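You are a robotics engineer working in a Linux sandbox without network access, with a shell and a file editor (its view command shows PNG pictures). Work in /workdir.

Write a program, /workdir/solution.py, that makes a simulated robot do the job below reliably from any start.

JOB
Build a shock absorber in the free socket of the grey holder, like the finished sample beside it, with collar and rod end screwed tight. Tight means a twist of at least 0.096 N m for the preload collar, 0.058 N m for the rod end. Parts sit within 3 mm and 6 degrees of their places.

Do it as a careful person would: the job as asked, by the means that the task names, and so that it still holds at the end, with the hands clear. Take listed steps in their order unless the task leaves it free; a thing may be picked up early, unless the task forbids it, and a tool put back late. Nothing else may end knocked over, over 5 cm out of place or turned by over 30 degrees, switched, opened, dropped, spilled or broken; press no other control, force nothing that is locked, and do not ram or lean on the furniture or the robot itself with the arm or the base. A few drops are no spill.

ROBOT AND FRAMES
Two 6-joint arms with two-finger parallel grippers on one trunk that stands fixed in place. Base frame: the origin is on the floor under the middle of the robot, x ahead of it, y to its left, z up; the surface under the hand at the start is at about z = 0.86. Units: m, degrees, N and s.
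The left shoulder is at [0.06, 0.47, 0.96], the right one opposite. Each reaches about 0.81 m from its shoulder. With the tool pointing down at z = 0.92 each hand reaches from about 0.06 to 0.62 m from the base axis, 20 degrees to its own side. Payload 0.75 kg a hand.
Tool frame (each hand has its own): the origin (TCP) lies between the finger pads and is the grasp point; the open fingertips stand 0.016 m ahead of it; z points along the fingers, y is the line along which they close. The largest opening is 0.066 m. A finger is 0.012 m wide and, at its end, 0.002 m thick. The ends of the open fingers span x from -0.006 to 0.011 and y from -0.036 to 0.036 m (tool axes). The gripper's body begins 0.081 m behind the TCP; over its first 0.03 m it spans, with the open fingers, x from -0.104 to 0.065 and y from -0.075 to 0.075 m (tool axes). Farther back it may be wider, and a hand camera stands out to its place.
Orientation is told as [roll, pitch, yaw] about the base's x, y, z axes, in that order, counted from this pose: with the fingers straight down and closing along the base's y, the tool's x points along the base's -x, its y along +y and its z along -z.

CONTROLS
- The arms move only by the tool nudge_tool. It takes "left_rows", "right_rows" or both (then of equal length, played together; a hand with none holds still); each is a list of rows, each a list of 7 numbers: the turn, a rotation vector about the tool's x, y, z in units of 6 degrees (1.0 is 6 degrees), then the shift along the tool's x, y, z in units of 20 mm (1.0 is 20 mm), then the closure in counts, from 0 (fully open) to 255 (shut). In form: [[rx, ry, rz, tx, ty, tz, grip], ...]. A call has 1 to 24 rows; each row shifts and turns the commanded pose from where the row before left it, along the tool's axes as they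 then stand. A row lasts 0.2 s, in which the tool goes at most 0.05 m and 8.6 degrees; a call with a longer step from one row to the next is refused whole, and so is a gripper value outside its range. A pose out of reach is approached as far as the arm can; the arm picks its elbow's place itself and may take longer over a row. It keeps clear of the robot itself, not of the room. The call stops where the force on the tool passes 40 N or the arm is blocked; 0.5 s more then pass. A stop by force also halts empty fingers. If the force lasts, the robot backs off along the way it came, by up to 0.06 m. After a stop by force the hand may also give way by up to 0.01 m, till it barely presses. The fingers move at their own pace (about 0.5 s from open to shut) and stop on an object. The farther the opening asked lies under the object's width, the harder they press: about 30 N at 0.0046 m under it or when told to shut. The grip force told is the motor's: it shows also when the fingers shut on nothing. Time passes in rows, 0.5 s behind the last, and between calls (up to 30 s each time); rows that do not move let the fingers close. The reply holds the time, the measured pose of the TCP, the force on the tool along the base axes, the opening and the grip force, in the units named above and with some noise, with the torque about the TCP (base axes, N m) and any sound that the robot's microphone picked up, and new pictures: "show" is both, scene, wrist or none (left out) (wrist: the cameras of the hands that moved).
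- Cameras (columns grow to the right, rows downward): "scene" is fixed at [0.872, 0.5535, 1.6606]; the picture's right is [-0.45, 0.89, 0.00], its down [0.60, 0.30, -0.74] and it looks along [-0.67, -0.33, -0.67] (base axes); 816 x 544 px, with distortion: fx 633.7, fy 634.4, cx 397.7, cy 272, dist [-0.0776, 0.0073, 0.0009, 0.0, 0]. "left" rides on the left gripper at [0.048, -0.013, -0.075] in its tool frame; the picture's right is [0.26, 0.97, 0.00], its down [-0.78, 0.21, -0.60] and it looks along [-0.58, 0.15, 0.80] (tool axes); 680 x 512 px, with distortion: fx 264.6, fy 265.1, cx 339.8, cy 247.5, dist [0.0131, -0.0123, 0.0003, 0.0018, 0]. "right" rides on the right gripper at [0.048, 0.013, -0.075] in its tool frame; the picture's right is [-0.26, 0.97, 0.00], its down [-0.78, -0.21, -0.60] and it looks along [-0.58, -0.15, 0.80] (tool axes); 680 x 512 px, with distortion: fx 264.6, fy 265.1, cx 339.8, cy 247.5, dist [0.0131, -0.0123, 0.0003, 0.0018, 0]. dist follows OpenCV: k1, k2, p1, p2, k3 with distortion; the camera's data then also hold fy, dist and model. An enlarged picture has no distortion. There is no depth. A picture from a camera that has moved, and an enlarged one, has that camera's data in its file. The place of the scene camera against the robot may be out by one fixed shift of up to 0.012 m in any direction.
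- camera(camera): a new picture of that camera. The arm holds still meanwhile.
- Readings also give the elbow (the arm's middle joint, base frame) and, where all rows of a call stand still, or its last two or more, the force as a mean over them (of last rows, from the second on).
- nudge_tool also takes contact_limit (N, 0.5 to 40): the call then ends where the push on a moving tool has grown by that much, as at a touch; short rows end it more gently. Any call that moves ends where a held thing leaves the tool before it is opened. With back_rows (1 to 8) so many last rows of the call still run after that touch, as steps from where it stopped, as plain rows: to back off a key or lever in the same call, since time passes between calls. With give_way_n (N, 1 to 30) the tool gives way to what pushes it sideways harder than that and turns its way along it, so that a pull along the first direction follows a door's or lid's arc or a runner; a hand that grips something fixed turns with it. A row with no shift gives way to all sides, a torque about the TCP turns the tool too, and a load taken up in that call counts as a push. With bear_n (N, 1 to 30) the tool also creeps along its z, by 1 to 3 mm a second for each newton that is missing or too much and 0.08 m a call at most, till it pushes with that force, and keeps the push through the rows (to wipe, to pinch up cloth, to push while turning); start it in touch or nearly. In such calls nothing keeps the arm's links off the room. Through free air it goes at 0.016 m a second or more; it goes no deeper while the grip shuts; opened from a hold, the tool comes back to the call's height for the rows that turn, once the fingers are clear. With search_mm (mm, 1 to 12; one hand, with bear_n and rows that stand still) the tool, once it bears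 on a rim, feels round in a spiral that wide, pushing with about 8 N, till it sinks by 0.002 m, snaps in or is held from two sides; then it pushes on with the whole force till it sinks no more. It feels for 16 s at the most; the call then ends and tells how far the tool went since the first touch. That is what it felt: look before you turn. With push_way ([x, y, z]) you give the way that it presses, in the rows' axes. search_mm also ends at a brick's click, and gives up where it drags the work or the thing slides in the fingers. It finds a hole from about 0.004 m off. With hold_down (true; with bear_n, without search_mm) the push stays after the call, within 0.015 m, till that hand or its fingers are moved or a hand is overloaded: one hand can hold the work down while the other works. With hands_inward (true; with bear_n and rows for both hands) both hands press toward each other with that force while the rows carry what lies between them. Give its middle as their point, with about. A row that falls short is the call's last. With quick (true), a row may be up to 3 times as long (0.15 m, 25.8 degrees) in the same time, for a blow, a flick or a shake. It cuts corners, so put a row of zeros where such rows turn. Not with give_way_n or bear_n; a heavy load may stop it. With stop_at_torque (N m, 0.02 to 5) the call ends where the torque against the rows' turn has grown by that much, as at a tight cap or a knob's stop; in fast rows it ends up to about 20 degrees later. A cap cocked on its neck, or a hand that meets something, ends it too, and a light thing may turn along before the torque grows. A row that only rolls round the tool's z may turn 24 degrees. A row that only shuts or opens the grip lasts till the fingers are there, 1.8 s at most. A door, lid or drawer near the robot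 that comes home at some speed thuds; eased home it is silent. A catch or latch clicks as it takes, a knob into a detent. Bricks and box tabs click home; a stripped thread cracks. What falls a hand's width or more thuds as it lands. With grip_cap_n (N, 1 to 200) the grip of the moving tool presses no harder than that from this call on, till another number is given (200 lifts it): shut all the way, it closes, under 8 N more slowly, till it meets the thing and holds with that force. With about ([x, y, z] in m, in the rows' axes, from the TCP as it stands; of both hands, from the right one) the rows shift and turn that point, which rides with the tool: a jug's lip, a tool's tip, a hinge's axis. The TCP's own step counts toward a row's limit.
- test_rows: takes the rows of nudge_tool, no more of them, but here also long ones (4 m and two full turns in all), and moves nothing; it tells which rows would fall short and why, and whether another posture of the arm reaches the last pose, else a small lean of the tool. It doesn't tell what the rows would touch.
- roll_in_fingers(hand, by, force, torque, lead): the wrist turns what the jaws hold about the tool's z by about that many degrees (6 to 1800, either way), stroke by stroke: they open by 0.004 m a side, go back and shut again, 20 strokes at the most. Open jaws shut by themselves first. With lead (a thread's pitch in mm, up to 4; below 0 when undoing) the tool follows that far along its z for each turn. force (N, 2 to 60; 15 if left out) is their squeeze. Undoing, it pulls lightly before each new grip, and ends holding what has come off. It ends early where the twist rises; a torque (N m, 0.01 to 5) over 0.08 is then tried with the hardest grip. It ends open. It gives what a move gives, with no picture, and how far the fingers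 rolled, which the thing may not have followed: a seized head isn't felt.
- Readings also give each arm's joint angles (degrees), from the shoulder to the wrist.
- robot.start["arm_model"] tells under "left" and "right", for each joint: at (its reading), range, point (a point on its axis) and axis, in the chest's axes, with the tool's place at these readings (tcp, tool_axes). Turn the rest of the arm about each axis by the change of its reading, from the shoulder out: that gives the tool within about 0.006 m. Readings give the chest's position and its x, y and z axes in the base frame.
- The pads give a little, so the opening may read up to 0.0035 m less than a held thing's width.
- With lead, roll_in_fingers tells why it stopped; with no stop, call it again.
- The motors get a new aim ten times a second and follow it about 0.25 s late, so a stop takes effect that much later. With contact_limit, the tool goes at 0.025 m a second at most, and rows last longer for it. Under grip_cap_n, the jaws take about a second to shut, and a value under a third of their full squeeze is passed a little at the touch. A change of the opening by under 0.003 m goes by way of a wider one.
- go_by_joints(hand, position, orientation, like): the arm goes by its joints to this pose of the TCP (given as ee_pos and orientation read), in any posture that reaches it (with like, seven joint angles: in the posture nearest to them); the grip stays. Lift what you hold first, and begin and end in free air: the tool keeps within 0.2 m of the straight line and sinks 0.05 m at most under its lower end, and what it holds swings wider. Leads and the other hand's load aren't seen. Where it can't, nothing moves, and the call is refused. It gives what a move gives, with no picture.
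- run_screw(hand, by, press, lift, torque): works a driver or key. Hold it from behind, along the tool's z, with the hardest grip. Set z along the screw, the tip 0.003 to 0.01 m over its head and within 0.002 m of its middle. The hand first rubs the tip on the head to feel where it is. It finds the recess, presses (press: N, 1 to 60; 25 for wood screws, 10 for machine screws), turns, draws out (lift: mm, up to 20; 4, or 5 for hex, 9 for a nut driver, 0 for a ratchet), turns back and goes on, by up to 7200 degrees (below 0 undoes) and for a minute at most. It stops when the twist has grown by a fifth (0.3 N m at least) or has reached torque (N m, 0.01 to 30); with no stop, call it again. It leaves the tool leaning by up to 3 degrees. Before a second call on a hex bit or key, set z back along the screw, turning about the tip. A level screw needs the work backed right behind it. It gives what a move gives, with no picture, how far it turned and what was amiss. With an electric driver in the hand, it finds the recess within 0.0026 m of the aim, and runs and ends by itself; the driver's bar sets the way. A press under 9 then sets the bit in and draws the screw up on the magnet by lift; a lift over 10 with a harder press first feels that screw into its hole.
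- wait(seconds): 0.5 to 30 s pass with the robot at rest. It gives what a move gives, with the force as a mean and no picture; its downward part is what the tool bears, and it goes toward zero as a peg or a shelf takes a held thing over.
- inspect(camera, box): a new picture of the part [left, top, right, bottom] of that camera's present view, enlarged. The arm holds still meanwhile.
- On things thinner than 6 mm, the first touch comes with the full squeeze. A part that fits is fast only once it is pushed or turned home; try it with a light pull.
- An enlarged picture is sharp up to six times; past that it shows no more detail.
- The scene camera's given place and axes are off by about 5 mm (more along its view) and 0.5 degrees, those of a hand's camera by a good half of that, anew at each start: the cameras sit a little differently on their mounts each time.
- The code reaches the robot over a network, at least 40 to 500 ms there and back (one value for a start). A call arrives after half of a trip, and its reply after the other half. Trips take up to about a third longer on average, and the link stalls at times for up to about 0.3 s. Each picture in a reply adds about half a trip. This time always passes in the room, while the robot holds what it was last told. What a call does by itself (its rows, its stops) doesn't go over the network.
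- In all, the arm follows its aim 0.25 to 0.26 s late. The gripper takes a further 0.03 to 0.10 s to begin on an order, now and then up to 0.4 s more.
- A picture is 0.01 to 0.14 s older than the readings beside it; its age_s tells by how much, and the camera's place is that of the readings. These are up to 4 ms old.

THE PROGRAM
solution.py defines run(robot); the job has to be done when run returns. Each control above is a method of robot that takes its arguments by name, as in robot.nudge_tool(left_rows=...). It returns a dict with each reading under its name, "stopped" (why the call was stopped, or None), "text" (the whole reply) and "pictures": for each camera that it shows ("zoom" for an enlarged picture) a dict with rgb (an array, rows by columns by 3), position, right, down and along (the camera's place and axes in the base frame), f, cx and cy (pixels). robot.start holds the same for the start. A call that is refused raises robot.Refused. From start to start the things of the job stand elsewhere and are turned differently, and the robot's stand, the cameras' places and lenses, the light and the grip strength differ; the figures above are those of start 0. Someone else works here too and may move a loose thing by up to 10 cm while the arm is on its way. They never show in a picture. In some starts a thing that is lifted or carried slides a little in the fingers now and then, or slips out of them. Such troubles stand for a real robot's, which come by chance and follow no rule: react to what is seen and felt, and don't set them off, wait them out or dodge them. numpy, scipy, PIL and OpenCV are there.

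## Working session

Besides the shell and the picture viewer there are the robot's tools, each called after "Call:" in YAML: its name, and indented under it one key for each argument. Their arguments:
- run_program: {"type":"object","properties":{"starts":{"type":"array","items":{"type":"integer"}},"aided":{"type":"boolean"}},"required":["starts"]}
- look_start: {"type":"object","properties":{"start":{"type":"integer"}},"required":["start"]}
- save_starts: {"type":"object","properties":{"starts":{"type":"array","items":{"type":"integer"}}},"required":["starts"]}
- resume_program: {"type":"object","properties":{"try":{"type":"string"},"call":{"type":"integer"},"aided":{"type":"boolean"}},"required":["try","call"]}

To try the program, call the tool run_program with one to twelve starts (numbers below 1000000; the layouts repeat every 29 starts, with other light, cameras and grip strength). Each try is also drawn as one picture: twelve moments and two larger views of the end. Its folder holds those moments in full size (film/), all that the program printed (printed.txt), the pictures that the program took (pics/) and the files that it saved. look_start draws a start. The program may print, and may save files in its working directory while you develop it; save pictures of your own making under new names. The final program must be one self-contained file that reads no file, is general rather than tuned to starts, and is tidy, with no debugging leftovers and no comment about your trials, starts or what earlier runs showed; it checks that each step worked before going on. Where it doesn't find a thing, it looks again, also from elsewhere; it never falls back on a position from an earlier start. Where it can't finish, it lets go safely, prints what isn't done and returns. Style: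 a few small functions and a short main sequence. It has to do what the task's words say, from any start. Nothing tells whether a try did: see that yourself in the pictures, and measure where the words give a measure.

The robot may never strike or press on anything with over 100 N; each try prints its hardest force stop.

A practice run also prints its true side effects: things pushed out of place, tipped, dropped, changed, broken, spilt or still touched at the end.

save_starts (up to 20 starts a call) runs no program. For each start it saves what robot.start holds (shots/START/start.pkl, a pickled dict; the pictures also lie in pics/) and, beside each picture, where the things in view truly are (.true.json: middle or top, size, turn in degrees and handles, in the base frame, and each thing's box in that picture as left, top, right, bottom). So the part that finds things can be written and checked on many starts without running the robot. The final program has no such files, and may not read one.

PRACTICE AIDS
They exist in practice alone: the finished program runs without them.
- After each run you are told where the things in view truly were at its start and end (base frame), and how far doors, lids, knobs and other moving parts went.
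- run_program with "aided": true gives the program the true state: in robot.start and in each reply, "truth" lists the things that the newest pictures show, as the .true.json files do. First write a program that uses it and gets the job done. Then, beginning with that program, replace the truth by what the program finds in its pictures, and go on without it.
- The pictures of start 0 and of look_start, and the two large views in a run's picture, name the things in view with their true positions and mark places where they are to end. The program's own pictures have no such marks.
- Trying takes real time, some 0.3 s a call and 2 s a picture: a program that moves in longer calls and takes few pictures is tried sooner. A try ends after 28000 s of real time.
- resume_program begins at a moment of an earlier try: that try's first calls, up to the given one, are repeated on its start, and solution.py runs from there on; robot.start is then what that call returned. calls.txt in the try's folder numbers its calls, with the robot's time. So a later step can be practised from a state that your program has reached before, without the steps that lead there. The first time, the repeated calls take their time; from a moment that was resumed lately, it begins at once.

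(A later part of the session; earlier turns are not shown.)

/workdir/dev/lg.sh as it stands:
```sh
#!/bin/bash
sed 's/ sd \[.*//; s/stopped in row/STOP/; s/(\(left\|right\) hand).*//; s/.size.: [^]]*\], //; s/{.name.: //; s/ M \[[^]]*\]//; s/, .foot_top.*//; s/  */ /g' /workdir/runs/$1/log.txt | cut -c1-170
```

Call:
run_program:
  starts: [30,31,34,36,39,40,41,46,48,51,53,57]
  aided: true

```text
start 30: the program ran to its end; ended at 952 s after 527 calls; force stops 0; side effects: none; picture: runs/021_start30/film.png
truly, at the start (base frame, m): shock body middle [0.425, -0.042, 0.925], turned -90.0 degrees; bump stop middle [0.408, -0.225, 0.866], turned -14.0 degrees; shock spring middle [0.342, -0.009, 0.892], turned -70.0 degrees; spring cup middle [0.392, -0.342, 0.867], turned 141.0 degrees; preload collar middle [0.35, -0.177, 0.865], turned -94.0 degrees; rod end middle [0.373, -0.121, 0.873], turned -15.0 degrees; finished shock absorber middle [0.475, -0.202, 0.936], turned -90.0 degrees; oil bottle cap middle [0.568, -0.218, 0.954], turned -65.0 degrees; oil bottle cap middle [0.585, -0.282, 0.954], turned -112.0 degrees; shock oil bottle middle [0.568, -0.218, 0.909], turned -65.0 degrees; pinion gear middle [0.547, -0.161, 0.865], turned -40.0 degrees; shock absorber middle [0.568, 0.113, 0.867], turned 0.0 degrees; run-in motor switch middle [0.54, 0.268, 0.935], slid to 0.0 (shut 0.0, open 0.008); shock stand middle [0.58, 0.01, 0.877], turned -90.0 degrees; shock oil bottle middle [0.585, -0.282, 0.909], turned -112.0 degrees; speed dial middle [0.56, 0.249, 0.938], turned to 0.0 degrees (shut 0.0, open 180.0)
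truly, at the end (base frame, m): shock body middle [0.475, -0.13, 0.927], turned -90.0 degrees; bump stop middle [0.408, -0.225, 0.866], turned -14.0 degrees; shock spring middle [0.342, -0.009, 0.892], turned -70.0 degrees; spring cup middle [0.392, -0.342, 0.867], turned 141.0 degrees; preload collar middle [0.475, -0.13, 0.899], turned -145.0 degrees; rod end middle [0.373, -0.121, 0.873], turned -15.0 degrees; finished shock absorber middle [0.475, -0.202, 0.936], turned -90.0 degrees; pinion gear middle [0.547, -0.161, 0.865], turned -40.0 degrees; pinion gear middle [0.563, -0.122, 0.865], turned -90.0 degrees; shock oil bottle middle [0.568, -0.218, 0.909], turned -65.0 degrees; pinion gear middle [0.586, -0.172, 0.865], turned 10.0 degrees; oil bottle cap middle [0.568, -0.218, 0.954], turned -65.0 degrees; shock stand middle [0.58, 0.01, 0.877], turned -90.0 degrees; shock oil bottle middle [0.585, -0.282, 0.909], turned -112.0 degrees; oil bottle cap middle [0.585, -0.282, 0.954], turned -112.0 degrees; spare battery middle [0.645, -0.05, 0.872], turned -97.0 degrees
truly, parts that move: run-in motor switch slides from 0 (shut) to 8 (open) mm: 0 at the start, 0 to 0 on the way, 0 at the end; speed dial turns from 0 (shut) to 180 (open) degrees: 0 at the start, 0 to 0 on the way, 0 at the end; left rear wheel turns from 0 (shut) to 360 (open) degrees: -0 at the start, -0 to -0 on the way, -0 at the end; spur gear turns from 0 (shut) to 360 (open) degrees: -0 at the start, -0 to -0 on the way, -0 at the end; right rear wheel turns from 0 (shut) to 360 (open) degrees: -0 at the start, -0 to -0 on the way, -0 at the end; motor spindle turns from 0 (shut) to 360 (open) degrees: 0.1 at the start, 0.1 to 0.1 on the way, 0.1 at the end
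trouble preload collar the preload collar does not get tight

start 31: the program ran to its end; ended at 545 s after 329 calls; force stops 1, the hardest at 40 N; side effects: shock spring is still touched; picture: runs/021_start31/film.png
truly, at the start (base frame, m): shock body middle [0.425, 0.158, 0.925], turned -90.0 degrees; bump stop middle [0.41, 0.092, 0.866], turned 112.0 degrees; shock spring middle [0.481, -0.128, 0.892], turned 171.0 degrees; spring cup middle [0.373, 0.239, 0.867], turned -94.0 degrees; preload collar middle [0.366, -0.058, 0.865], turned 80.0 degrees; rod end middle [0.504, -0.08, 0.873], turned 16.0 degrees; finished shock absorber middle [0.475, -0.002, 0.936], turned -90.0 degrees; oil bottle cap middle [0.568, -0.018, 0.954], turned -65.0 degrees; pinion gear middle [0.547, 0.039, 0.865], turned -40.0 degrees; shock oil bottle middle [0.568, -0.018, 0.909], turned -65.0 degrees; pinion gear middle [0.563, 0.078, 0.865], turned -90.0 degrees; oil bottle cap middle [0.585, -0.082, 0.954], turned -112.0 degrees; pinion gear middle [0.586, 0.028, 0.865], turned 10.0 degrees; shock stand middle [0.58, 0.21, 0.877], turned -90.0 degrees; shock oil bottle middle [0.585, -0.082, 0.909], turned -112.0 degrees; shock absorber middle [0.568, 0.313, 0.867], turned 0.0 degrees
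truly, at the end (base frame, m): shock body middle [0.475, 0.07, 0.927], turned -91.0 degrees; bump stop middle [0.475, 0.07, 0.952], turned 61.0 degrees; shock spring middle [0.465, -0.114, 0.927], turned 172.0 degrees; spring cup middle [0.373, 0.239, 0.867], turned -94.0 degrees; preload collar middle [0.475, 0.07, 0.899], turned 94.0 degrees; rod end middle [0.504, -0.08, 0.873], turned 16.0 degrees; finished shock absorber middle [0.475, -0.002, 0.936], turned -90.0 degrees; shock oil bottle middle [0.585, -0.082, 0.909], turned -112.0 degrees; oil bottle cap middle [0.585, -0.082, 0.954], turned -112.0 degrees; felt dauber middle [0.552, -0.203, 0.895], turned -90.0 degrees; shock oil bottle middle [0.568, -0.018, 0.909], turned -65.0 degrees; oil bottle cap middle [0.568, -0.018, 0.954], turned -65.0 degrees; block of solder cups middle [0.618, -0.142, 0.872], turned -76.0 degrees; pinion gear middle [0.547, 0.039, 0.865], turned -40.0 degrees; tin of tyre dressing middle [0.57, -0.25, 0.864], turned -90.0 degrees; pinion gear middle [0.586, 0.028, 0.865], turned 10.0 degrees
truly, parts that move: right rear wheel turns from 0 (shut) to 360 (open) degrees: -0 at the start, -0 to -0 on the way, -0 at the end; left rear wheel turns from 0 (shut) to 360 (open) degrees: -0 at the start, -0 to -0 on the way, -0 at the end; spur gear turns from 0 (shut) to 360 (open) degrees: -0 at the start, -0 to -0 on the way, -0 at the end; run-in motor switch slides from 0 (shut) to 8 (open) mm: 0 at the start, 0 to 0 on the way, 0 at the end; speed dial turns from 0 (shut) to 180 (open) degrees: 0 at the start, 0 to 0 on the way, 0 at the end
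trouble shock spring the left arm was stopped on its way
still held

start 34: the program ran to its end; ended at 1160 s after 634 calls; force stops 0; side effects: none; picture: runs/021_start34/film.png
truly, at the start (base frame, m): shock body middle [0.375, 0.108, 0.925], turned -90.0 degrees; bump stop middle [0.424, 0.252, 0.866], turned 79.0 degrees; shock spring middle [0.441, 0.108, 0.892], turned 96.0 degrees; spring cup middle [0.298, 0.171, 0.867], turned 9.0 degrees; preload collar middle [0.329, 0.0, 0.865], turned 16.0 degrees; rod end middle [0.46, -0.177, 0.873], turned -145.0 degrees; finished shock absorber middle [0.425, -0.052, 0.936], turned -90.0 degrees; oil bottle cap middle [0.518, -0.068, 0.954], turned -65.0 degrees; oil bottle cap middle [0.535, -0.132, 0.954], turned -112.0 degrees; shock oil bottle middle [0.518, -0.068, 0.909], turned -65.0 degrees; shock oil bottle middle [0.535, -0.132, 0.909], turned -112.0 degrees; pinion gear middle [0.497, -0.011, 0.865], turned -40.0 degrees; shock stand middle [0.53, 0.16, 0.877], turned -90.0 degrees; shock absorber middle [0.518, 0.263, 0.867], turned 0.0 degrees; felt dauber middle [0.502, -0.253, 0.895], turned -90.0 degrees; speed dial middle [0.51, 0.399, 0.938], turned to 0.0 degrees (shut 0.0, open 180.0)
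truly, at the end (base frame, m): shock body middle [0.425, 0.02, 0.927], turned -89.0 degrees; bump stop middle [0.426, 0.02, 0.952], turned 56.0 degrees; shock spring middle [0.425, 0.02, 0.936], turned 92.0 degrees; spring cup middle [0.425, 0.02, 0.971], turned 13.0 degrees; preload collar middle [0.425, 0.02, 0.899], turned 2.0 degrees; rod end middle [0.425, 0.02, 0.991], turned -112.0 degrees; body clip middle [0.308, 0.554, 0.964], turned -43.0 degrees; body clip middle [0.363, 0.507, 0.958], turned -43.0 degrees; body clip middle [0.358, 0.505, 0.946], turned -43.0 degrees; body clip middle [0.305, 0.55, 0.947], turned -43.0 degrees; right rear wheel middle [0.405, 0.499, 0.91], turned to -0.0 degrees (shut 0.0, open 360.0); motor spindle middle [0.42, 0.486, 0.91], turned to 0.1 degrees (shut 0.0, open 360.0); left rear wheel middle [0.295, 0.601, 0.91], turned to -0.0 degrees (shut 0.0, open 360.0); spur gear middle [0.411, 0.562, 0.925], turned to -0.0 degrees (shut 0.0, open 360.0); run-in motor switch middle [0.49, 0.418, 0.935], slid to 0.0 (shut 0.0, open 0.008); speed dial middle [0.51, 0.399, 0.938], turned to 0.0 degrees (shut 0.0, open 180.0)
truly, parts that move: speed dial turns from 0 (shut) to 180 (open) degrees: 0 at the start, 0 to 0 on the way, 0 at the end; right rear wheel turns from 0 (shut) to 360 (open) degrees: -0 at the start, -0 to -0 on the way, -0 at the end; motor spindle turns from 0 (shut) to 360 (open) degrees: 0.1 at the start, 0.1 to 0.1 on the way, 0.1 at the end; left rear wheel turns from 0 (shut) to 360 (open) degrees: -0 at the start, -0 to -0 on the way, -0 at the end; spur gear turns from 0 (shut) to 360 (open) degrees: -0 at the start, -0 to -0 on the way, -0 at the end; run-in motor switch slides from 0 (shut) to 8 (open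) mm: 0 at the start, 0 to 0 on the way, 0 at the end
trouble preload collar the preload collar is not where it was seen

start 36: the program ran to its end; ended at 860 s after 547 calls; force stops 0; side effects: none; picture: runs/021_start36/film.png
truly, at the start (base frame, m): shock body middle [0.375, 0.108, 0.925], turned -90.0 degrees; bump stop middle [0.351, 0.17, 0.866], turned 179.0 degrees; shock spring middle [0.303, -0.035, 0.892], turned -10.0 degrees; spring cup middle [0.463, 0.091, 0.867], turned 179.0 degrees; preload collar middle [0.294, -0.119, 0.865], turned -35.0 degrees; rod end middle [0.356, -0.058, 0.873], turned 137.0 degrees; finished shock absorber middle [0.425, -0.052, 0.936], turned -90.0 degrees; oil bottle cap middle [0.518, -0.068, 0.954], turned -65.0 degrees; oil bottle cap middle [0.535, -0.132, 0.954], turned -112.0 degrees; shock oil bottle middle [0.518, -0.068, 0.909], turned -65.0 degrees; pinion gear middle [0.513, 0.028, 0.865], turned -90.0 degrees; pinion gear middle [0.497, -0.011, 0.865], turned -40.0 degrees; shock stand middle [0.53, 0.16, 0.877], turned -90.0 degrees; shock oil bottle middle [0.535, -0.132, 0.909], turned -112.0 degrees; felt dauber middle [0.502, -0.253, 0.895], turned -90.0 degrees; shock absorber middle [0.518, 0.263, 0.867], turned 0.0 degrees
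truly, at the end (base frame, m): shock body middle [0.425, 0.02, 0.927], turned -92.0 degrees; bump stop middle [0.425, 0.02, 0.952], turned -101.0 degrees; shock spring middle [0.425, 0.021, 0.935], turned -3.0 degrees; spring cup middle [0.425, 0.02, 0.971], turned -177.0 degrees; preload collar middle [0.425, 0.02, 0.898], turned -61.0 degrees; rod end middle [0.425, 0.02, 0.991], turned -68.0 degrees; body clip middle [0.308, 0.554, 0.964], turned -43.0 degrees; body clip middle [0.362, 0.507, 0.958], turned -43.0 degrees; body clip middle [0.358, 0.505, 0.946], turned -43.0 degrees; body clip middle [0.305, 0.55, 0.947], turned -43.0 degrees; right rear wheel middle [0.405, 0.5, 0.91], turned to -0.0 degrees (shut 0.0, open 360.0); left rear wheel middle [0.295, 0.601, 0.91], turned to -0.0 degrees (shut 0.0, open 360.0); run-in motor switch middle [0.49, 0.418, 0.935], slid to 0.0 (shut 0.0, open 0.008); speed dial middle [0.51, 0.399, 0.938], turned to 0.0 degrees (shut 0.0, open 180.0); run-in motor middle [0.477, 0.436, 0.897], turned -43.0 degrees; battery lead middle [0.494, 0.554, 0.918]
truly, parts that move: right rear wheel turns from 0 (shut) to 360 (open) degrees: -0 at the start, -0 to -0 on the way, -0 at the end; left rear wheel turns from 0 (shut) to 360 (open) degrees: -0 at the start, -0 to -0 on the way, -0 at the end; run-in motor switch slides from 0 (shut) to 8 (open) mm: 0 at the start, 0 to 0 on the way, 0 at the end; speed dial turns from 0 (shut) to 180 (open) degrees: 0 at the start, 0 to 0 on the way, 0 at the end; motor spindle turns from 0 (shut) to 360 (open) degrees: 0.1 at the start, 0.1 to 0.1 on the way, 0.1 at the end; spur gear turns from 0 (shut) to 360 (open) degrees: -0 at the start, -0 to -0 on the way, -0 at the end
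trouble bump stop the bump stop is not where it was seen

start 39: the program ran to its end; ended at 1828 s after 876 calls; force stops 0; side effects: none; picture: runs/021_start39/film.png
truly, at the start (base frame, m): shock body middle [0.425, 0.008, 0.925], turned -90.0 degrees; bump stop middle [0.398, -0.043, 0.866], turned 148.0 degrees; shock spring middle [0.484, -0.325, 0.892], turned -117.0 degrees; spring cup middle [0.366, 0.104, 0.867], turned 155.0 degrees; preload collar middle [0.382, -0.105, 0.865], turned 26.0 degrees; rod end middle [0.474, -0.252, 0.873], turned 45.0 degrees; finished shock absorber middle [0.475, -0.152, 0.936], turned -90.0 degrees; oil bottle cap middle [0.585, -0.232, 0.954], turned -112.0 degrees; oil bottle cap middle [0.568, -0.168, 0.954], turned -65.0 degrees; felt dauber middle [0.552, -0.353, 0.895], turned -90.0 degrees; shock oil bottle middle [0.585, -0.232, 0.909], turned -112.0 degrees; shock oil bottle middle [0.568, -0.168, 0.909], turned -65.0 degrees; shock stand middle [0.58, 0.06, 0.877], turned -90.0 degrees; pinion gear middle [0.563, -0.072, 0.865], turned -90.0 degrees; pinion gear middle [0.547, -0.111, 0.865], turned -40.0 degrees; tin of tyre dressing middle [0.57, -0.4, 0.864], turned -90.0 degrees
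truly, at the end (base frame, m): shock body middle [0.475, -0.08, 0.927], turned -90.0 degrees; bump stop middle [0.475, -0.08, 0.952], turned -44.0 degrees; shock spring middle [0.475, -0.08, 0.935], turned -156.0 degrees; spring cup middle [0.476, -0.08, 0.971], turned 90.0 degrees; preload collar middle [0.475, -0.08, 0.898], turned -29.0 degrees; rod end middle [0.475, -0.08, 0.991], turned 162.0 degrees; finished shock absorber middle [0.475, -0.152, 0.936], turned -90.0 degrees; oil bottle cap middle [0.568, -0.168, 0.954], turned -65.0 degrees; pinion gear middle [0.547, -0.111, 0.865], turned -40.0 degrees; shock oil bottle middle [0.568, -0.168, 0.909], turned -65.0 degrees; pinion gear middle [0.563, -0.072, 0.865], turned -90.0 degrees; pinion gear middle [0.586, -0.122, 0.865], turned 10.0 degrees; oil bottle cap middle [0.585, -0.232, 0.954], turned -112.0 degrees; shock oil bottle middle [0.585, -0.232, 0.909], turned -112.0 degrees; shock stand middle [0.58, 0.06, 0.877], turned -90.0 degrees; body clip middle [0.358, 0.454, 0.964], turned -43.0 degrees
truly, parts that move: left rear wheel turns from 0 (shut) to 360 (open) degrees: -0 at the start, -0 to -0 on the way, -0 at the end; spur gear turns from 0 (shut) to 360 (open) degrees: -0 at the start, -0 to -0 on the way, -0 at the end; right rear wheel turns from 0 (shut) to 360 (open) degrees: -0 at the start, -0 to -0 on the way, -0 at the end; run-in motor switch slides from 0 (shut) to 8 (open) mm: 0 at the start, 0 to 0 on the way, 0 at the end; speed dial turns from 0 (shut) to 180 (open) degrees: 0 at the start, 0 to 0 on the way, 0 at the end
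trouble rod end the rod end does not get tight

start 40: the program crashed; ended at 0 s after 0 calls; force stops 0; side effects: none; picture: runs/021_start40/film.png
truly, at the start (base frame, m): shock body middle [0.425, 0.058, 0.925], turned -90.0 degrees; bump stop middle [0.388, 0.005, 0.866], turned 59.0 degrees; shock spring middle [0.405, -0.062, 0.892], turned -91.0 degrees; spring cup middle [0.488, 0.092, 0.867], turned -112.0 degrees; preload collar middle [0.304, -0.134, 0.865], turned -9.0 degrees; rod end middle [0.364, -0.031, 0.873], turned 175.0 degrees; car lead middle [0.5, 0.652, 0.937]; body clip middle [0.358, 0.504, 0.964], turned -43.0 degrees; car power switch middle [0.459, 0.644, 0.897], slid to 0.0 (shut 0.0, open 0.006); left rear wheel middle [0.345, 0.551, 0.91], turned to -0.0 degrees (shut 0.0, open 360.0); car lead middle [0.51, 0.653, 0.936]; body clip middle [0.355, 0.5, 0.947], turned -43.0 degrees; car plug middle [0.544, 0.664, 0.955], turned 98.0 degrees; car battery middle [0.483, 0.572, 0.902], turned -43.0 degrees; steering knuckle middle [0.525, 0.71, 0.912], turned to 0.0 degrees (shut 0.0, open 18.0); left front wheel middle [0.515, 0.744, 0.91], turned to -0.0 degrees (shut 0.0, open 360.0)
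truly, at the end (base frame, m): shock body middle [0.425, 0.058, 0.925], turned -90.0 degrees; bump stop middle [0.388, 0.005, 0.866], turned 59.0 degrees; shock spring middle [0.405, -0.062, 0.892], turned -91.0 degrees; spring cup middle [0.488, 0.092, 0.867], turned -112.0 degrees; preload collar middle [0.304, -0.134, 0.865], turned -9.0 degrees; rod end middle [0.364, -0.031, 0.873], turned 175.0 degrees; car lead middle [0.5, 0.652, 0.937]; body clip middle [0.358, 0.504, 0.964], turned -43.0 degrees; car power switch middle [0.459, 0.644, 0.897], slid to 0.0 (shut 0.0, open 0.006); left rear wheel middle [0.345, 0.551, 0.91], turned to -0.0 degrees (shut 0.0, open 360.0); car lead middle [0.51, 0.653, 0.936]; body clip middle [0.355, 0.5, 0.947], turned -43.0 degrees; car plug middle [0.544, 0.664, 0.955], turned 98.0 degrees; car battery middle [0.483, 0.572, 0.902], turned -43.0 degrees; steering knuckle middle [0.525, 0.71, 0.912], turned to 0.0 degrees (shut 0.0, open 18.0); left front wheel middle [0.515, 0.744, 0.91], turned to -0.0 degrees (shut 0.0, open 360.0)
truly, parts that move: car power switch slides from 0 (shut) to 6 (open) mm: 0 at the start, 0 to 0 on the way, 0 at the end; left rear wheel turns from 0 (shut) to 360 (open) degrees: -0 at the start, -0 to -0 on the way, -0 at the end; steering knuckle turns from 0 (shut) to 18 (open) degrees: 0 at the start, 0 to 0 on the way, 0 at the end; left front wheel turns from 0 (shut) to 360 (open) degrees: -0 at the start, -0 to -0 on the way, -0 at the end
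Traceback (most recent call last):
  File "solution.py", line 872, in run
    robot=Counted(robot); job=aided_job(robot)
                              ~~~~~~~~~^^^^^^^
  File "solution.py", line 850, in aided_job
    t=truth(robot); S=1000*np.array(t['finished shock absorber']['centre'])+[0,72,0]; S[2]=860; W=inv(pose(S))
                                    ~^^^^^^^^^^^^^^^^^^^^^^^^^^^
KeyError: 'finished shock absorber'

start 41: the program crashed; ended at 136 s after 87 calls; force stops 0; side effects: shock collar is still touched; picture: runs/021_start41/film.png
truly, at the start (base frame, m): shock body middle [0.375, 0.158, 0.925], turned -90.0 degrees; bump stop middle [0.331, -0.129, 0.866], turned 18.0 degrees; shock spring middle [0.291, 0.166, 0.892], turned 146.0 degrees; spring cup middle [0.342, 0.277, 0.867], turned -74.0 degrees; preload collar middle [0.447, -0.088, 0.865], turned -52.0 degrees; rod end middle [0.312, -0.022, 0.873], turned 105.0 degrees; finished shock absorber middle [0.425, -0.002, 0.936], turned -90.0 degrees; oil bottle cap middle [0.518, -0.018, 0.954], turned -65.0 degrees; oil bottle cap middle [0.535, -0.082, 0.954], turned -112.0 degrees; shock oil bottle middle [0.518, -0.018, 0.909], turned -65.0 degrees; shock stand middle [0.53, 0.21, 0.877], turned -90.0 degrees; shock oil bottle middle [0.535, -0.082, 0.909], turned -112.0 degrees; pinion gear middle [0.497, 0.039, 0.865], turned -40.0 degrees; pinion gear middle [0.513, 0.078, 0.865], turned -90.0 degrees; shock absorber middle [0.518, 0.313, 0.867], turned 0.0 degrees; felt dauber middle [0.502, -0.203, 0.895], turned -90.0 degrees
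truly, at the end (base frame, m): shock body middle [0.425, 0.07, 0.927], turned -90.0 degrees; bump stop middle [0.331, -0.129, 0.866], turned 18.0 degrees; shock spring middle [0.291, 0.166, 0.892], turned 146.0 degrees; spring cup middle [0.342, 0.277, 0.867], turned -74.0 degrees; preload collar middle [0.409, -0.111, 0.973], turned -53.0 degrees; rod end middle [0.312, -0.022, 0.873], turned 105.0 degrees; finished shock absorber middle [0.425, -0.002, 0.936], turned -90.0 degrees; oil bottle cap middle [0.535, -0.082, 0.954], turned -112.0 degrees; oil bottle cap middle [0.518, -0.018, 0.954], turned -65.0 degrees; shock oil bottle middle [0.535, -0.082, 0.909], turned -112.0 degrees; felt dauber middle [0.502, -0.203, 0.895], turned -90.0 degrees; shock oil bottle middle [0.518, -0.018, 0.909], turned -65.0 degrees; block of solder cups middle [0.568, -0.142, 0.872], turned -76.0 degrees; pinion gear middle [0.497, 0.039, 0.865], turned -40.0 degrees; pinion gear middle [0.536, 0.028, 0.865], turned 10.0 degrees; measuring cup middle [0.608, -0.048, 0.885], turned -90.0 degrees
truly, parts that move: right rear wheel turns from 0 (shut) to 360 (open) degrees: -0 at the start, -0 to -0 on the way, -0 at the end; motor spindle turns from 0 (shut) to 360 (open) degrees: 0.1 at the start, 0.1 to 0.1 on the way, 0.1 at the end; run-in motor switch slides from 0 (shut) to 8 (open) mm: 0 at the start, 0 to 0 on the way, 0 at the end; speed dial turns from 0 (shut) to 180 (open) degrees: 0 at the start, 0 to 0 on the way, 0 at the end; spur gear turns from 0 (shut) to 360 (open) degrees: -0 at the start, -0 to -0 on the way, -0 at the end; left rear wheel turns from 0 (shut) to 360 (open) degrees: -0 at the start, -0 to -0 on the way, -0 at the end
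Traceback (most recent call last):
  File "solution.py", line 879, in run
    try: job.mount(part); break
         ~~~~~~~~~^^^^^^
  File "solution.py", line 783, in mount
    where = self.set_in(arm, part, held, lean, put)
  File "solution.py", line 701, in set_in
    arm.settle(foot, spot(part.meet), 0.5)
    ~~~~~~~~~~^^^^^^^^^^^^^^^^^^^^^^^^^^^^
  File "solution.py", line 425, in settle
    self.edge(0.7 * error * [1, 1, abs(error[2]) > height])
    ~~~~~~~~~^^^^^^^^^^^^^^^^^^^^^^^^^^^^^^^^^^^^^^^^^^^^^^
  File "solution.py", line 416, in edge
    self.send([goal @ up(0, 1), goal], [self.grip] * 2)  # the roll makes the arm heed a small step
    ~~~~~~~~~^^^^^^^^^^^^^^^^^^^^^^^^^^^^^^^^^^^^^^^^^^
  File "solution.py", line 384, in send
    self.read(self.robot.nudge_tool(**{self.hand + "_rows": np.array(rows).tolist()}, **options))
              ~~~~~~~~~~~~~~~~~~~~~^^^^^^^^^^^^^^^^^^^^^^^^^^^^^^^^^^^^^^^^^^^^^^^^^^^^^^^^^^^^^
  File "solution.py", line 832, in g
    s.n+=1; o=f(**kw)
              ~^^^^^^
Refused: row 1 steps farther than a row can; nothing moved

start 46: the program ran to its end; ended at 231 s after 183 calls; force stops 0; side effects: shock collar is still touched; picture: runs/021_start46/film.png
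truly, at the start (base frame, m): shock body middle [0.475, 0.008, 0.925], turned -90.0 degrees; bump stop middle [0.526, -0.225, 0.866], turned 16.0 degrees; shock spring middle [0.405, -0.058, 0.892], turned 107.0 degrees; spring cup middle [0.416, -0.309, 0.867], turned -143.0 degrees; preload collar middle [0.376, -0.174, 0.865], turned 20.0 degrees; rod end middle [0.478, -0.231, 0.873], turned 7.0 degrees; finished shock absorber middle [0.525, -0.152, 0.936], turned -90.0 degrees; oil bottle cap middle [0.618, -0.168, 0.954], turned -65.0 degrees; oil bottle cap middle [0.635, -0.232, 0.954], turned -112.0 degrees; shock oil bottle middle [0.618, -0.168, 0.909], turned -65.0 degrees; pinion gear middle [0.597, -0.111, 0.865], turned -40.0 degrees; shock oil bottle middle [0.635, -0.232, 0.909], turned -112.0 degrees; shock stand middle [0.63, 0.06, 0.877], turned -90.0 degrees; body clip middle [0.458, 0.405, 0.946], turned -43.0 degrees; body clip middle [0.462, 0.407, 0.958], turned -43.0 degrees; felt dauber middle [0.602, -0.353, 0.895], turned -90.0 degrees
truly, at the end (base frame, m): shock body middle [0.527, -0.081, 0.937], turned -87.0 degrees; bump stop middle [0.526, -0.225, 0.866], turned 16.0 degrees; shock spring middle [0.405, -0.058, 0.892], turned 107.0 degrees; spring cup middle [0.416, -0.309, 0.867], turned -143.0 degrees; preload collar middle [0.525, -0.08, 0.913], turned -26.0 degrees; rod end middle [0.478, -0.231, 0.873], turned 7.0 degrees; finished shock absorber middle [0.525, -0.152, 0.936], turned -90.0 degrees; pinion gear middle [0.597, -0.111, 0.865], turned -40.0 degrees; pinion gear middle [0.613, -0.072, 0.865], turned -90.0 degrees; shock oil bottle middle [0.618, -0.168, 0.909], turned -65.0 degrees; oil bottle cap middle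 [0.618, -0.168, 0.954], turned -65.0 degrees; pinion gear middle [0.636, -0.122, 0.865], turned 10.0 degrees; shock stand middle [0.63, 0.06, 0.877], turned -90.0 degrees; shock oil bottle middle [0.635, -0.232, 0.909], turned -112.0 degrees; oil bottle cap middle [0.635, -0.232, 0.954], turned -112.0 degrees; spare battery middle [0.695, 0.0, 0.872], turned -97.0 degrees
truly, parts that move: left rear wheel turns from 0 (shut) to 360 (open) degrees: -0 at the start, -0 to -0 on the way, -0 at the end; spur gear turns from 0 (shut) to 360 (open) degrees: -0 at the start, -0 to -0 on the way, -0 at the end; right rear wheel turns from 0 (shut) to 360 (open) degrees: -0 at the start, -0 to -0 on the way, -0 at the end; motor spindle turns from 0 (shut) to 360 (open) degrees: 0.1 at the start, 0.1 to 0.1 on the way, 0.1 at the end; run-in motor switch slides from 0 (shut) to 8 (open) mm: 0 at the start, 0 to 0 on the way, 0 at the end
trouble preload collar the preload collar does not go on
still held

start 48: the program ran to its end; ended at 777 s after 503 calls; force stops 0; side effects: none; picture: runs/021_start48/film.png
truly, at the start (base frame, m): shock body middle [0.425, 0.108, 0.925], turned -90.0 degrees; bump stop middle [0.413, -0.183, 0.866], turned -144.0 degrees; shock spring middle [0.367, -0.018, 0.892], turned 93.0 degrees; spring cup middle [0.406, 0.19, 0.867], turned -39.0 degrees; preload collar middle [0.343, -0.106, 0.865], turned 90.0 degrees; rod end middle [0.303, -0.139, 0.873], turned 38.0 degrees; finished shock absorber middle [0.475, -0.052, 0.936], turned -90.0 degrees; oil bottle cap middle [0.568, -0.068, 0.954], turned -65.0 degrees; oil bottle cap middle [0.585, -0.132, 0.954], turned -112.0 degrees; felt dauber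 middle [0.552, -0.253, 0.895], turned -90.0 degrees; shock oil bottle middle [0.568, -0.068, 0.909], turned -65.0 degrees; shock oil bottle middle [0.585, -0.132, 0.909], turned -112.0 degrees; pinion gear middle [0.547, -0.011, 0.865], turned -40.0 degrees; tin of tyre dressing middle [0.57, -0.3, 0.864], turned -90.0 degrees; block of solder cups middle [0.618, -0.192, 0.872], turned -76.0 degrees; pinion gear middle [0.586, -0.022, 0.865], turned 10.0 degrees
truly, at the end (base frame, m): shock body middle [0.475, 0.02, 0.927], turned -90.0 degrees; bump stop middle [0.475, 0.02, 0.952], turned -116.0 degrees; shock spring middle [0.475, 0.02, 0.936], turned 112.0 degrees; spring cup middle [0.475, 0.02, 0.971], turned -38.0 degrees; preload collar middle [0.475, 0.02, 0.899], turned 95.0 degrees; rod end middle [0.475, 0.02, 0.992], turned -10.0 degrees; body clip middle [0.358, 0.554, 0.964], turned -43.0 degrees; body clip middle [0.355, 0.55, 0.947], turned -43.0 degrees; left rear wheel middle [0.345, 0.601, 0.91], turned to -0.0 degrees (shut 0.0, open 360.0); right rear wheel middle [0.455, 0.5, 0.91], turned to -0.0 degrees (shut 0.0, open 360.0); run-in motor middle [0.527, 0.436, 0.897], turned -43.0 degrees; car battery middle [0.483, 0.622, 0.902], turned -43.0 degrees; battery lead middle [0.544, 0.554, 0.918]; battery lead middle [0.553, 0.566, 0.916]; battery connector middle [0.596, 0.553, 0.924], turned -74.0 degrees; felt dauber middle [0.552, -0.253, 0.895], turned -90.0 degrees
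truly, parts that move: left rear wheel turns from 0 (shut) to 360 (open) degrees: -0 at the start, -0 to -0 on the way, -0 at the end; right rear wheel turns from 0 (shut) to 360 (open) degrees: -0 at the start, -0 to -0 on the way, -0 at the end; run-in motor switch slides from 0 (shut) to 8 (open) mm: 0 at the start, 0 to 0 on the way, 0 at the end; speed dial turns from 0 (shut) to 180 (open) degrees: 0 at the start, 0 to 0 on the way, 0 at the end; spur gear turns from 0 (shut) to 360 (open) degrees: -0 at the start, -0 to -0 on the way, -0 at the end
trouble bump stop the bump stop is not where it was seen

start 51: the program ran to its end; ended at 668 s after 349 calls; force stops 0; side effects: shock body is still touched; picture: runs/021_start51/film.png
truly, at the start (base frame, m): shock body middle [0.475, -0.042, 0.925], turned -90.0 degrees; bump stop middle [0.389, 0.083, 0.866], turned 141.0 degrees; shock spring middle [0.429, -0.118, 0.892], turned -42.0 degrees; spring cup middle [0.379, -0.14, 0.867], turned -179.0 degrees; preload collar middle [0.382, -0.056, 0.865], turned 155.0 degrees; rod end middle [0.471, -0.163, 0.873], turned -31.0 degrees; finished shock absorber middle [0.525, -0.202, 0.936], turned -90.0 degrees; oil bottle cap middle [0.618, -0.218, 0.954], turned -65.0 degrees; shock absorber middle [0.618, 0.113, 0.867], turned 0.0 degrees; shock stand middle [0.63, 0.01, 0.877], turned -90.0 degrees; run-in motor switch middle [0.59, 0.268, 0.935], slid to 0.0 (shut 0.0, open 0.008); speed dial middle [0.61, 0.249, 0.938], turned to 0.0 degrees (shut 0.0, open 180.0); right rear wheel middle [0.505, 0.35, 0.91], turned to -0.0 degrees (shut 0.0, open 360.0); oil bottle cap middle [0.635, -0.282, 0.954], turned -112.0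 degrees; pinion gear middle [0.613, -0.122, 0.865], turned -90.0 degrees; run-in motor middle [0.577, 0.286, 0.897], turned -43.0 degrees
truly, at the end (base frame, m): shock body middle [0.529, -0.119, 0.934], turned -135.0 degrees; bump stop middle [0.389, 0.083, 0.866], turned 141.0 degrees; shock spring middle [0.429, -0.118, 0.892], turned -42.0 degrees; spring cup middle [0.379, -0.14, 0.867], turned -179.0 degrees; preload collar middle [0.526, -0.127, 0.908], turned 57.0 degrees; rod end middle [0.471, -0.163, 0.873], turned -31.0 degrees; finished shock absorber middle [0.525, -0.202, 0.936], turned -90.0 degrees; pinion gear middle [0.597, -0.161, 0.865], turned -40.0 degrees; pinion gear middle [0.613, -0.122, 0.865], turned -90.0 degrees; shock oil bottle middle [0.618, -0.218, 0.909], turned -65.0 degrees; oil bottle cap middle [0.618, -0.218, 0.954], turned -65.0 degrees; pinion gear middle [0.636, -0.172, 0.865], turned 10.0 degrees; shock stand middle [0.63, 0.01, 0.877], turned -90.0 degrees; shock oil bottle middle [0.635, -0.282, 0.909], turned -112.0 degrees; oil bottle cap middle [0.635, -0.282, 0.954], turned -112.0 degrees; spare battery middle [0.695, -0.05, 0.872], turned -97.0 degrees
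truly, parts that move: run-in motor switch slides from 0 (shut) to 8 (open) mm: 0 at the start, 0 to 0 on the way, 0 at the end; speed dial turns from 0 (shut) to 180 (open) degrees: 0 at the start, 0 to 0 on the way, 0 at the end; right rear wheel turns from 0 (shut) to 360 (open) degrees: -0 at the start, -0 to -0 on the way, -0 at the end; left rear wheel turns from 0 (shut) to 360 (open) degrees: -0 at the start, -0 to -0 on the way, -0 at the end; spur gear turns from 0 (shut) to 360 (open) degrees: -0 at the start, -0 to -0 on the way, -0 at the end
trouble preload collar the preload collar is not on the build

start 53: the program ran to its end; ended at 352 s after 239 calls; force stops 1, the hardest at 40 N; side effects: none; picture: runs/021_start53/film.png
truly, at the start (base frame, m): shock body middle [0.475, 0.108, 0.925], turned -90.0 degrees; bump stop middle [0.437, 0.251, 0.866], turned -149.0 degrees; shock spring middle [0.365, -0.077, 0.892], turned 27.0 degrees; spring cup middle [0.468, -0.101, 0.867], turned -67.0 degrees; preload collar middle [0.372, -0.178, 0.865], turned -142.0 degrees; rod end middle [0.442, -0.188, 0.873], turned 7.0 degrees; finished shock absorber middle [0.525, -0.052, 0.936], turned -90.0 degrees; oil bottle cap middle [0.618, -0.068, 0.954], turned -65.0 degrees; oil bottle cap middle [0.635, -0.132, 0.954], turned -112.0 degrees; felt dauber middle [0.602, -0.253, 0.895], turned -90.0 degrees; shock oil bottle middle [0.618, -0.068, 0.909], turned -65.0 degrees; shock oil bottle middle [0.635, -0.132, 0.909], turned -112.0 degrees; pinion gear middle [0.597, -0.011, 0.865], turned -40.0 degrees; tin of tyre dressing middle [0.62, -0.3, 0.864], turned -90.0 degrees; block of solder cups middle [0.668, -0.192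, 0.872], turned -76.0 degrees; pinion gear middle [0.636, -0.022, 0.865], turned 10.0 degrees
truly, at the end (base frame, m): shock body middle [0.525, 0.02, 0.927], turned -90.0 degrees; bump stop middle [0.525, 0.02, 0.952], turned -178.0 degrees; shock spring middle [0.525, 0.02, 0.927], turned 45.0 degrees; spring cup middle [0.525, 0.02, 0.965], turned -76.0 degrees; preload collar middle [0.354, -0.235, 0.865], turned -150.0 degrees; rod end middle [0.447, -0.185, 0.873], turned -2.0 degrees; finished shock absorber middle [0.525, -0.052, 0.936], turned -90.0 degrees; oil bottle cap middle [0.618, -0.068, 0.954], turned -65.0 degrees; pinion gear middle [0.597, -0.011, 0.865], turned -40.0 degrees; shock oil bottle middle [0.618, -0.068, 0.909], turned -65.0 degrees; pinion gear middle [0.613, 0.028, 0.865], turned -90.0 degrees; pinion gear middle [0.636, -0.022, 0.865], turned 10.0 degrees; oil bottle cap middle [0.635, -0.132, 0.954], turned -112.0 degrees; shock oil bottle middle [0.635, -0.132, 0.909], turned -112.0 degrees; shock stand middle [0.63, 0.16, 0.877], turned -90.0 degrees; spare battery middle [0.695, 0.1, 0.872], turned -97.0 degrees
truly, parts that move: left rear wheel turns from 0 (shut) to 360 (open) degrees: -0 at the start, -0 to -0 on the way, -0 at the end; right rear wheel turns from 0 (shut) to 360 (open) degrees: -0 at the start, -0 to -0 on the way, -0 at the end; motor spindle turns from 0 (shut) to 360 (open) degrees: 0.1 at the start, 0.1 to 0.1 on the way, 0.1 at the end; speed dial turns from 0 (shut) to 180 (open) degrees: 0 at the start, 0 to 0 on the way, 0 at the end; run-in motor switch slides from 0 (shut) to 8 (open) mm: 0 at the start, 0 to 0 on the way, 0 at the end; spur gear turns from 0 (shut) to 360 (open) degrees: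 -0 at the start, -0 to -0 on the way, -0 at the end
trouble preload collar the preload collar is not where it was seen
trouble preload collar the preload collar is not in the hand
trouble preload collar the preload collar is not in the hand
trouble spring cup the right arm was stopped on its way
trouble spring cup the spring cup is not on the build

start 57: the program ran to its end; ended at 1306 s after 732 calls; force stops 0; side effects: none; picture: runs/021_start57/film.png
truly, at the start (base frame, m): shock body middle [0.425, 0.008, 0.925], turned -90.0 degrees; bump stop middle [0.493, 0.033, 0.866], turned 15.0 degrees; shock spring middle [0.349, -0.017, 0.892], turned -135.0 degrees; spring cup middle [0.508, -0.279, 0.867], turned -155.0 degrees; preload collar middle [0.321, -0.154, 0.865], turned 132.0 degrees; rod end middle [0.378, -0.1, 0.873], turned -34.0 degrees; finished shock absorber middle [0.475, -0.152, 0.936], turned -90.0 degrees; oil bottle cap middle [0.568, -0.168, 0.954], turned -65.0 degrees; oil bottle cap middle [0.585, -0.232, 0.954], turned -112.0 degrees; shock oil bottle middle [0.568, -0.168, 0.909], turned -65.0 degrees; shock oil bottle middle [0.585, -0.232, 0.909], turned -112.0 degrees; felt dauber middle [0.552, -0.353, 0.895], turned -90.0 degrees; pinion gear middle [0.547, -0.111, 0.865], turned -40.0 degrees; pinion gear middle [0.586, -0.122, 0.865], turned 10.0 degrees; pinion gear middle [0.563, -0.072, 0.865], turned -90.0 degrees; block of solder cups middle [0.618, -0.292, 0.872], turned -76.0 degrees
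truly, at the end (base frame, m): shock body middle [0.475, -0.08, 0.927], turned -88.0 degrees; bump stop middle [0.475, -0.08, 0.952], turned 43.0 degrees; shock spring middle [0.476, -0.08, 0.936], turned 154.0 degrees; spring cup middle [0.475, -0.08, 0.971], turned 179.0 degrees; preload collar middle [0.475, -0.08, 0.899], turned 148.0 degrees; rod end middle [0.475, -0.08, 0.992], turned -100.0 degrees; body clip middle [0.358, 0.454, 0.964], turned -43.0 degrees; body clip middle [0.355, 0.45, 0.947], turned -43.0 degrees; left rear wheel middle [0.345, 0.501, 0.91], turned to -0.0 degrees (shut 0.0, open 360.0); car battery middle [0.483, 0.522, 0.902], turned -43.0 degrees; battery lead middle [0.544, 0.454, 0.918]; battery lead middle [0.553, 0.466, 0.916]; run-in motor middle [0.527, 0.336, 0.897], turned -43.0 degrees; speed dial middle [0.56, 0.299, 0.938], turned to 0.0 degrees (shut 0.0, open 180.0); model car middle [0.5, 0.563, 0.95], turned -43.0 degrees; felt dauber middle [0.552, -0.353, 0.895], turned -90.0 degrees
truly, parts that move: left rear wheel turns from 0 (shut) to 360 (open) degrees: -0 at the start, -0 to -0 on the way, -0 at the end; speed dial turns from 0 (shut) to 180 (open) degrees: 0 at the start, 0 to 0 on the way, 0 at the end; run-in motor switch slides from 0 (shut) to 8 (open) mm: 0 at the start, 0 to 0 on the way, 0 at the end; spur gear turns from 0 (shut) to 360 (open) degrees: -0 at the start, -0 to -0 on the way, -0 at the end; right rear wheel turns from 0 (shut) to 360 (open) degrees: -0 at the start, -0 to -0 on the way, -0 at the end
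```

```bash
cd /workdir; for k in 30 31 34 36 39 41 46 48 51 53 57; do echo "=== $k"; dev/lg.sh 021_start$k | grep "^---\|^turns\|!!\|>>" | grep -v "nudge_tool STOP [0-9]* *$" | cut -c1-150 | tr '\n' ';' | sed 's/--- /\n /g'; echo; done; grep -h ">>" runs/021_start*/log.txt | sed 's/[0-9.]\+/N/g' | sort | uniq -c | cut -c1-330
```

```text
=== 30

 shock body right 35 -10 -10;
 preload collar right 35 45 -5;turns right 40 0 -65;!! TROUBLE the preload collar does not get tight;
=== 31

 shock body left 35 -40 -40;
 preload collar left 35 -60 -45;turns left 35 -5 -110;
 bump stop left 35 5 -45;
 shock spring left 50 -35 -45;!! TROUBLE the left arm was stopped on its way;
=== 34

 shock body left 35 -50 -50;
 preload collar left 35 -60 -50;!! TROUBLE the preload collar is not where it was seen;!! MOVED before preload collar preload collar [0.329, 0.0, 0.865] -> [0.308, 0.093, 0.865] tilt 0 yaw 12.0;
 preload collar left 35 -40 -50;turns left 30 -15 -110;
 bump stop left 35 -30 -50;
 shock spring left 35 -45 -50;
 spring cup left 35 -50 -50;
 rod end right 30 35 55;turns right 35 105 0;
=== 36

 shock body left 35 -50 -50;
 preload collar left 35 -25 -50;turns left 35 -5 -110;
 bump stop left 35 -45 -50;!! TROUBLE the bump stop is not where it was seen;!! MOVED before bump stop bump stop [0.351, 0.17, 0.866] -> [0.448, 0.163, 0.866] tilt 0 yaw -78.0;
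 bump stop left 35 -40 -50;
 shock spring left 35 -65 -50;
 spring cup left 30 -45 -50;
 rod end left 40 -20 -50;turns right 35 105 0;
=== 39

 shock body left 40 -50 -50;
 preload collar right 35 50 -5;turns left 55 -10 -95;
 bump stop right 35 50 10;
 shock spring right 35 20 -5;
 spring cup right 35 60 10;
 rod end right 35 30 30;turns right 35 95 -10;!! TROUBLE the rod end does not get tight;
=== 41

 shock body left 35 -45 -45;
 preload collar right 50 45 10;
=== 46

 shock body left 50 -50 -50;
 preload collar right 35 45 -5;!! TROUBLE the preload collar does not go on;
=== 48

 shock body left 35 -45 -45;
 preload collar left 35 -50 -45;turns left 35 -5 -110;
 bump stop right 40 40 15;!! TROUBLE the bump stop is not where it was seen;!! MOVED before bump stop bump stop [0.413, -0.183, 0.866] -> [0.336, -0.148, 0.866] tilt 0 yaw -136.0;
 bump stop right 40 -15 15;
 shock spring left 35 -60 -45;
 spring cup left 35 -40 -45;
 rod end left 35 -70 -45;turns left 40 5 -100;
=== 51

 shock body right 35 -10 -10;
 preload collar right 35 50 -5;turns right 30 -15 -50;!! TROUBLE the preload collar is not on the build;
=== 53

 shock body left 35 -40 -40;
 preload collar right 50 45 10;!! TROUBLE the preload collar is not where it was seen;!! MOVED before preload collar preload collar [0.372, -0.178, 0.865] -> [0.354, -0.235, 0.865] tilt 0 yaw -150.0;
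 preload collar right 50 40 10;!! TROUBLE the preload collar is not in the hand;
 preload collar right 50 40 10;!! TROUBLE the preload collar is not in the hand;
 bump stop left 35 -30 -45;
 shock spring left 40 -60 -45;
 spring cup right 50 20 10;!! TROUBLE the right arm was stopped on its way; >> 201 nudge_tool None ['stops so far: 1, the hardest at 40 N']; >> 202 nudge_tool None ['stops so far: 1, the hardest at 40 N']; >> 203 nudge_tool None ['stops so far: 1, the hardest at 40 N']; >> 204 nudge_tool None ['stops so far: 1, the hardest at 40 N'];!! MOVED before spring cup rod end [0.442, -0.188, 0.873] -> [0.447, -0.185, 0.873] tilt 0 yaw -2.0;
 spring cup right 50 20 10; >> 208 nudge_tool None ['stops so far: 1, the hardest at 40 N']; >> 210 nudge_tool None ['stops so far: 1, the hardest at 40 N']; >> 212 nudge_tool None ['stops so far: 1, the hardest at 40 N']; >> 213 nudge_tool None ['stops so far: 1, the hardest at 40 N']; >> 214 nudge_tool None ['stops so far: 1, the hardest at 40 N']; >> 215 nudge_tool None ['stops so far: 1, the hardest at 40 N']; >> 216 nudge_tool None ['stops so far: 1, the hardest at 40 N']; >> 217 nudge_tool None ['stops so far: 1, the hardest at 40 N']; >> 218 nudge_tool None ['stops so far: 1, the hardest at 40 N']; >> 220 nudge_tool None ['stops so far: 1, the hardest at 40 N']; >> 222 nudge_tool None ['stops so far: 1, the hardest at 40 N']; >> 223 nudge_tool None ['stops so far: 1, the hardest at 40 N']; >> 226 nudge_tool None ['stops so far: 1, the hardest at 40 N']; >> 227 nudge_tool None ['stops so far: 1, the hardest at 40 N']; >> 228 nudge_tool None ['stops so far: 1, the hardest at 40 N']; >> 229 nudge_tool None ['stops so far: 1, the hardest at 40 N']; >> 230 nudge_tool None ['stops so far: 1, the hardest at 40 N']; >> 231 nudge_tool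 None ['stops so far: 1, the hardest at 40 N']; >> 232 nudge_tool None ['stops so far: 1, the hardest at 40 N']; >> 233 nudge_tool None ['stops so far: 1, the hardest at 40 N']; >> 234 nudge_tool None ['stops so far: 1, the hardest at 40 N']; >> 236 nudge_tool None ['stops so far: 1, the hardest at 40 N']; >> 237 nudge_tool None ['stops so far: 1, the hardest at 40 N'];!! TROUBLE the spring cup is not on the build;
=== 57

 shock body left 40 -55 -55;
 preload collar left 40 -70 -55;turns left 45 -15 -95;
 bump stop left 45 -65 -55;
 shock spring right 35 60 -5;
 spring cup right 35 25 10;
 rod end right 35 50 30;turns right 35 95 -10;
     27    >> N nudge_tool None ['stops so far: N, the hardest at N N']
      1    >> N nudge_tool stopped in row N (left hand): the force on the tool passed its limit at N N (the readings are from after the stop); the commanded pose is now the measured one ['stops so far: N, the hardest at N N', 'stopped in row N (left hand): the force on the tool passed its limit at N N (the readings are from afte
     18    >> N nudge_tool stopped in row N (left hand): the torque grew by the amount asked; the commanded pose is now the measured one ['stopped in row N (left hand): the torque grew by the amount asked; the commanded pose is now the measured one']
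      1    >> N nudge_tool stopped in row N (right hand): the force on the tool passed its limit at N N (the readings are from after the stop); the commanded pose is now the measured one ['stops so far: N, the hardest at N N', 'stopped in row N (right hand): the force on the tool passed its limit at N N (the readings are from af
     20    >> N nudge_tool stopped in row N (right hand): the torque grew by the amount asked; the commanded pose is now the measured one ['stopped in row N (right hand): the torque grew by the amount asked; the commanded pose is now the measured one']
```

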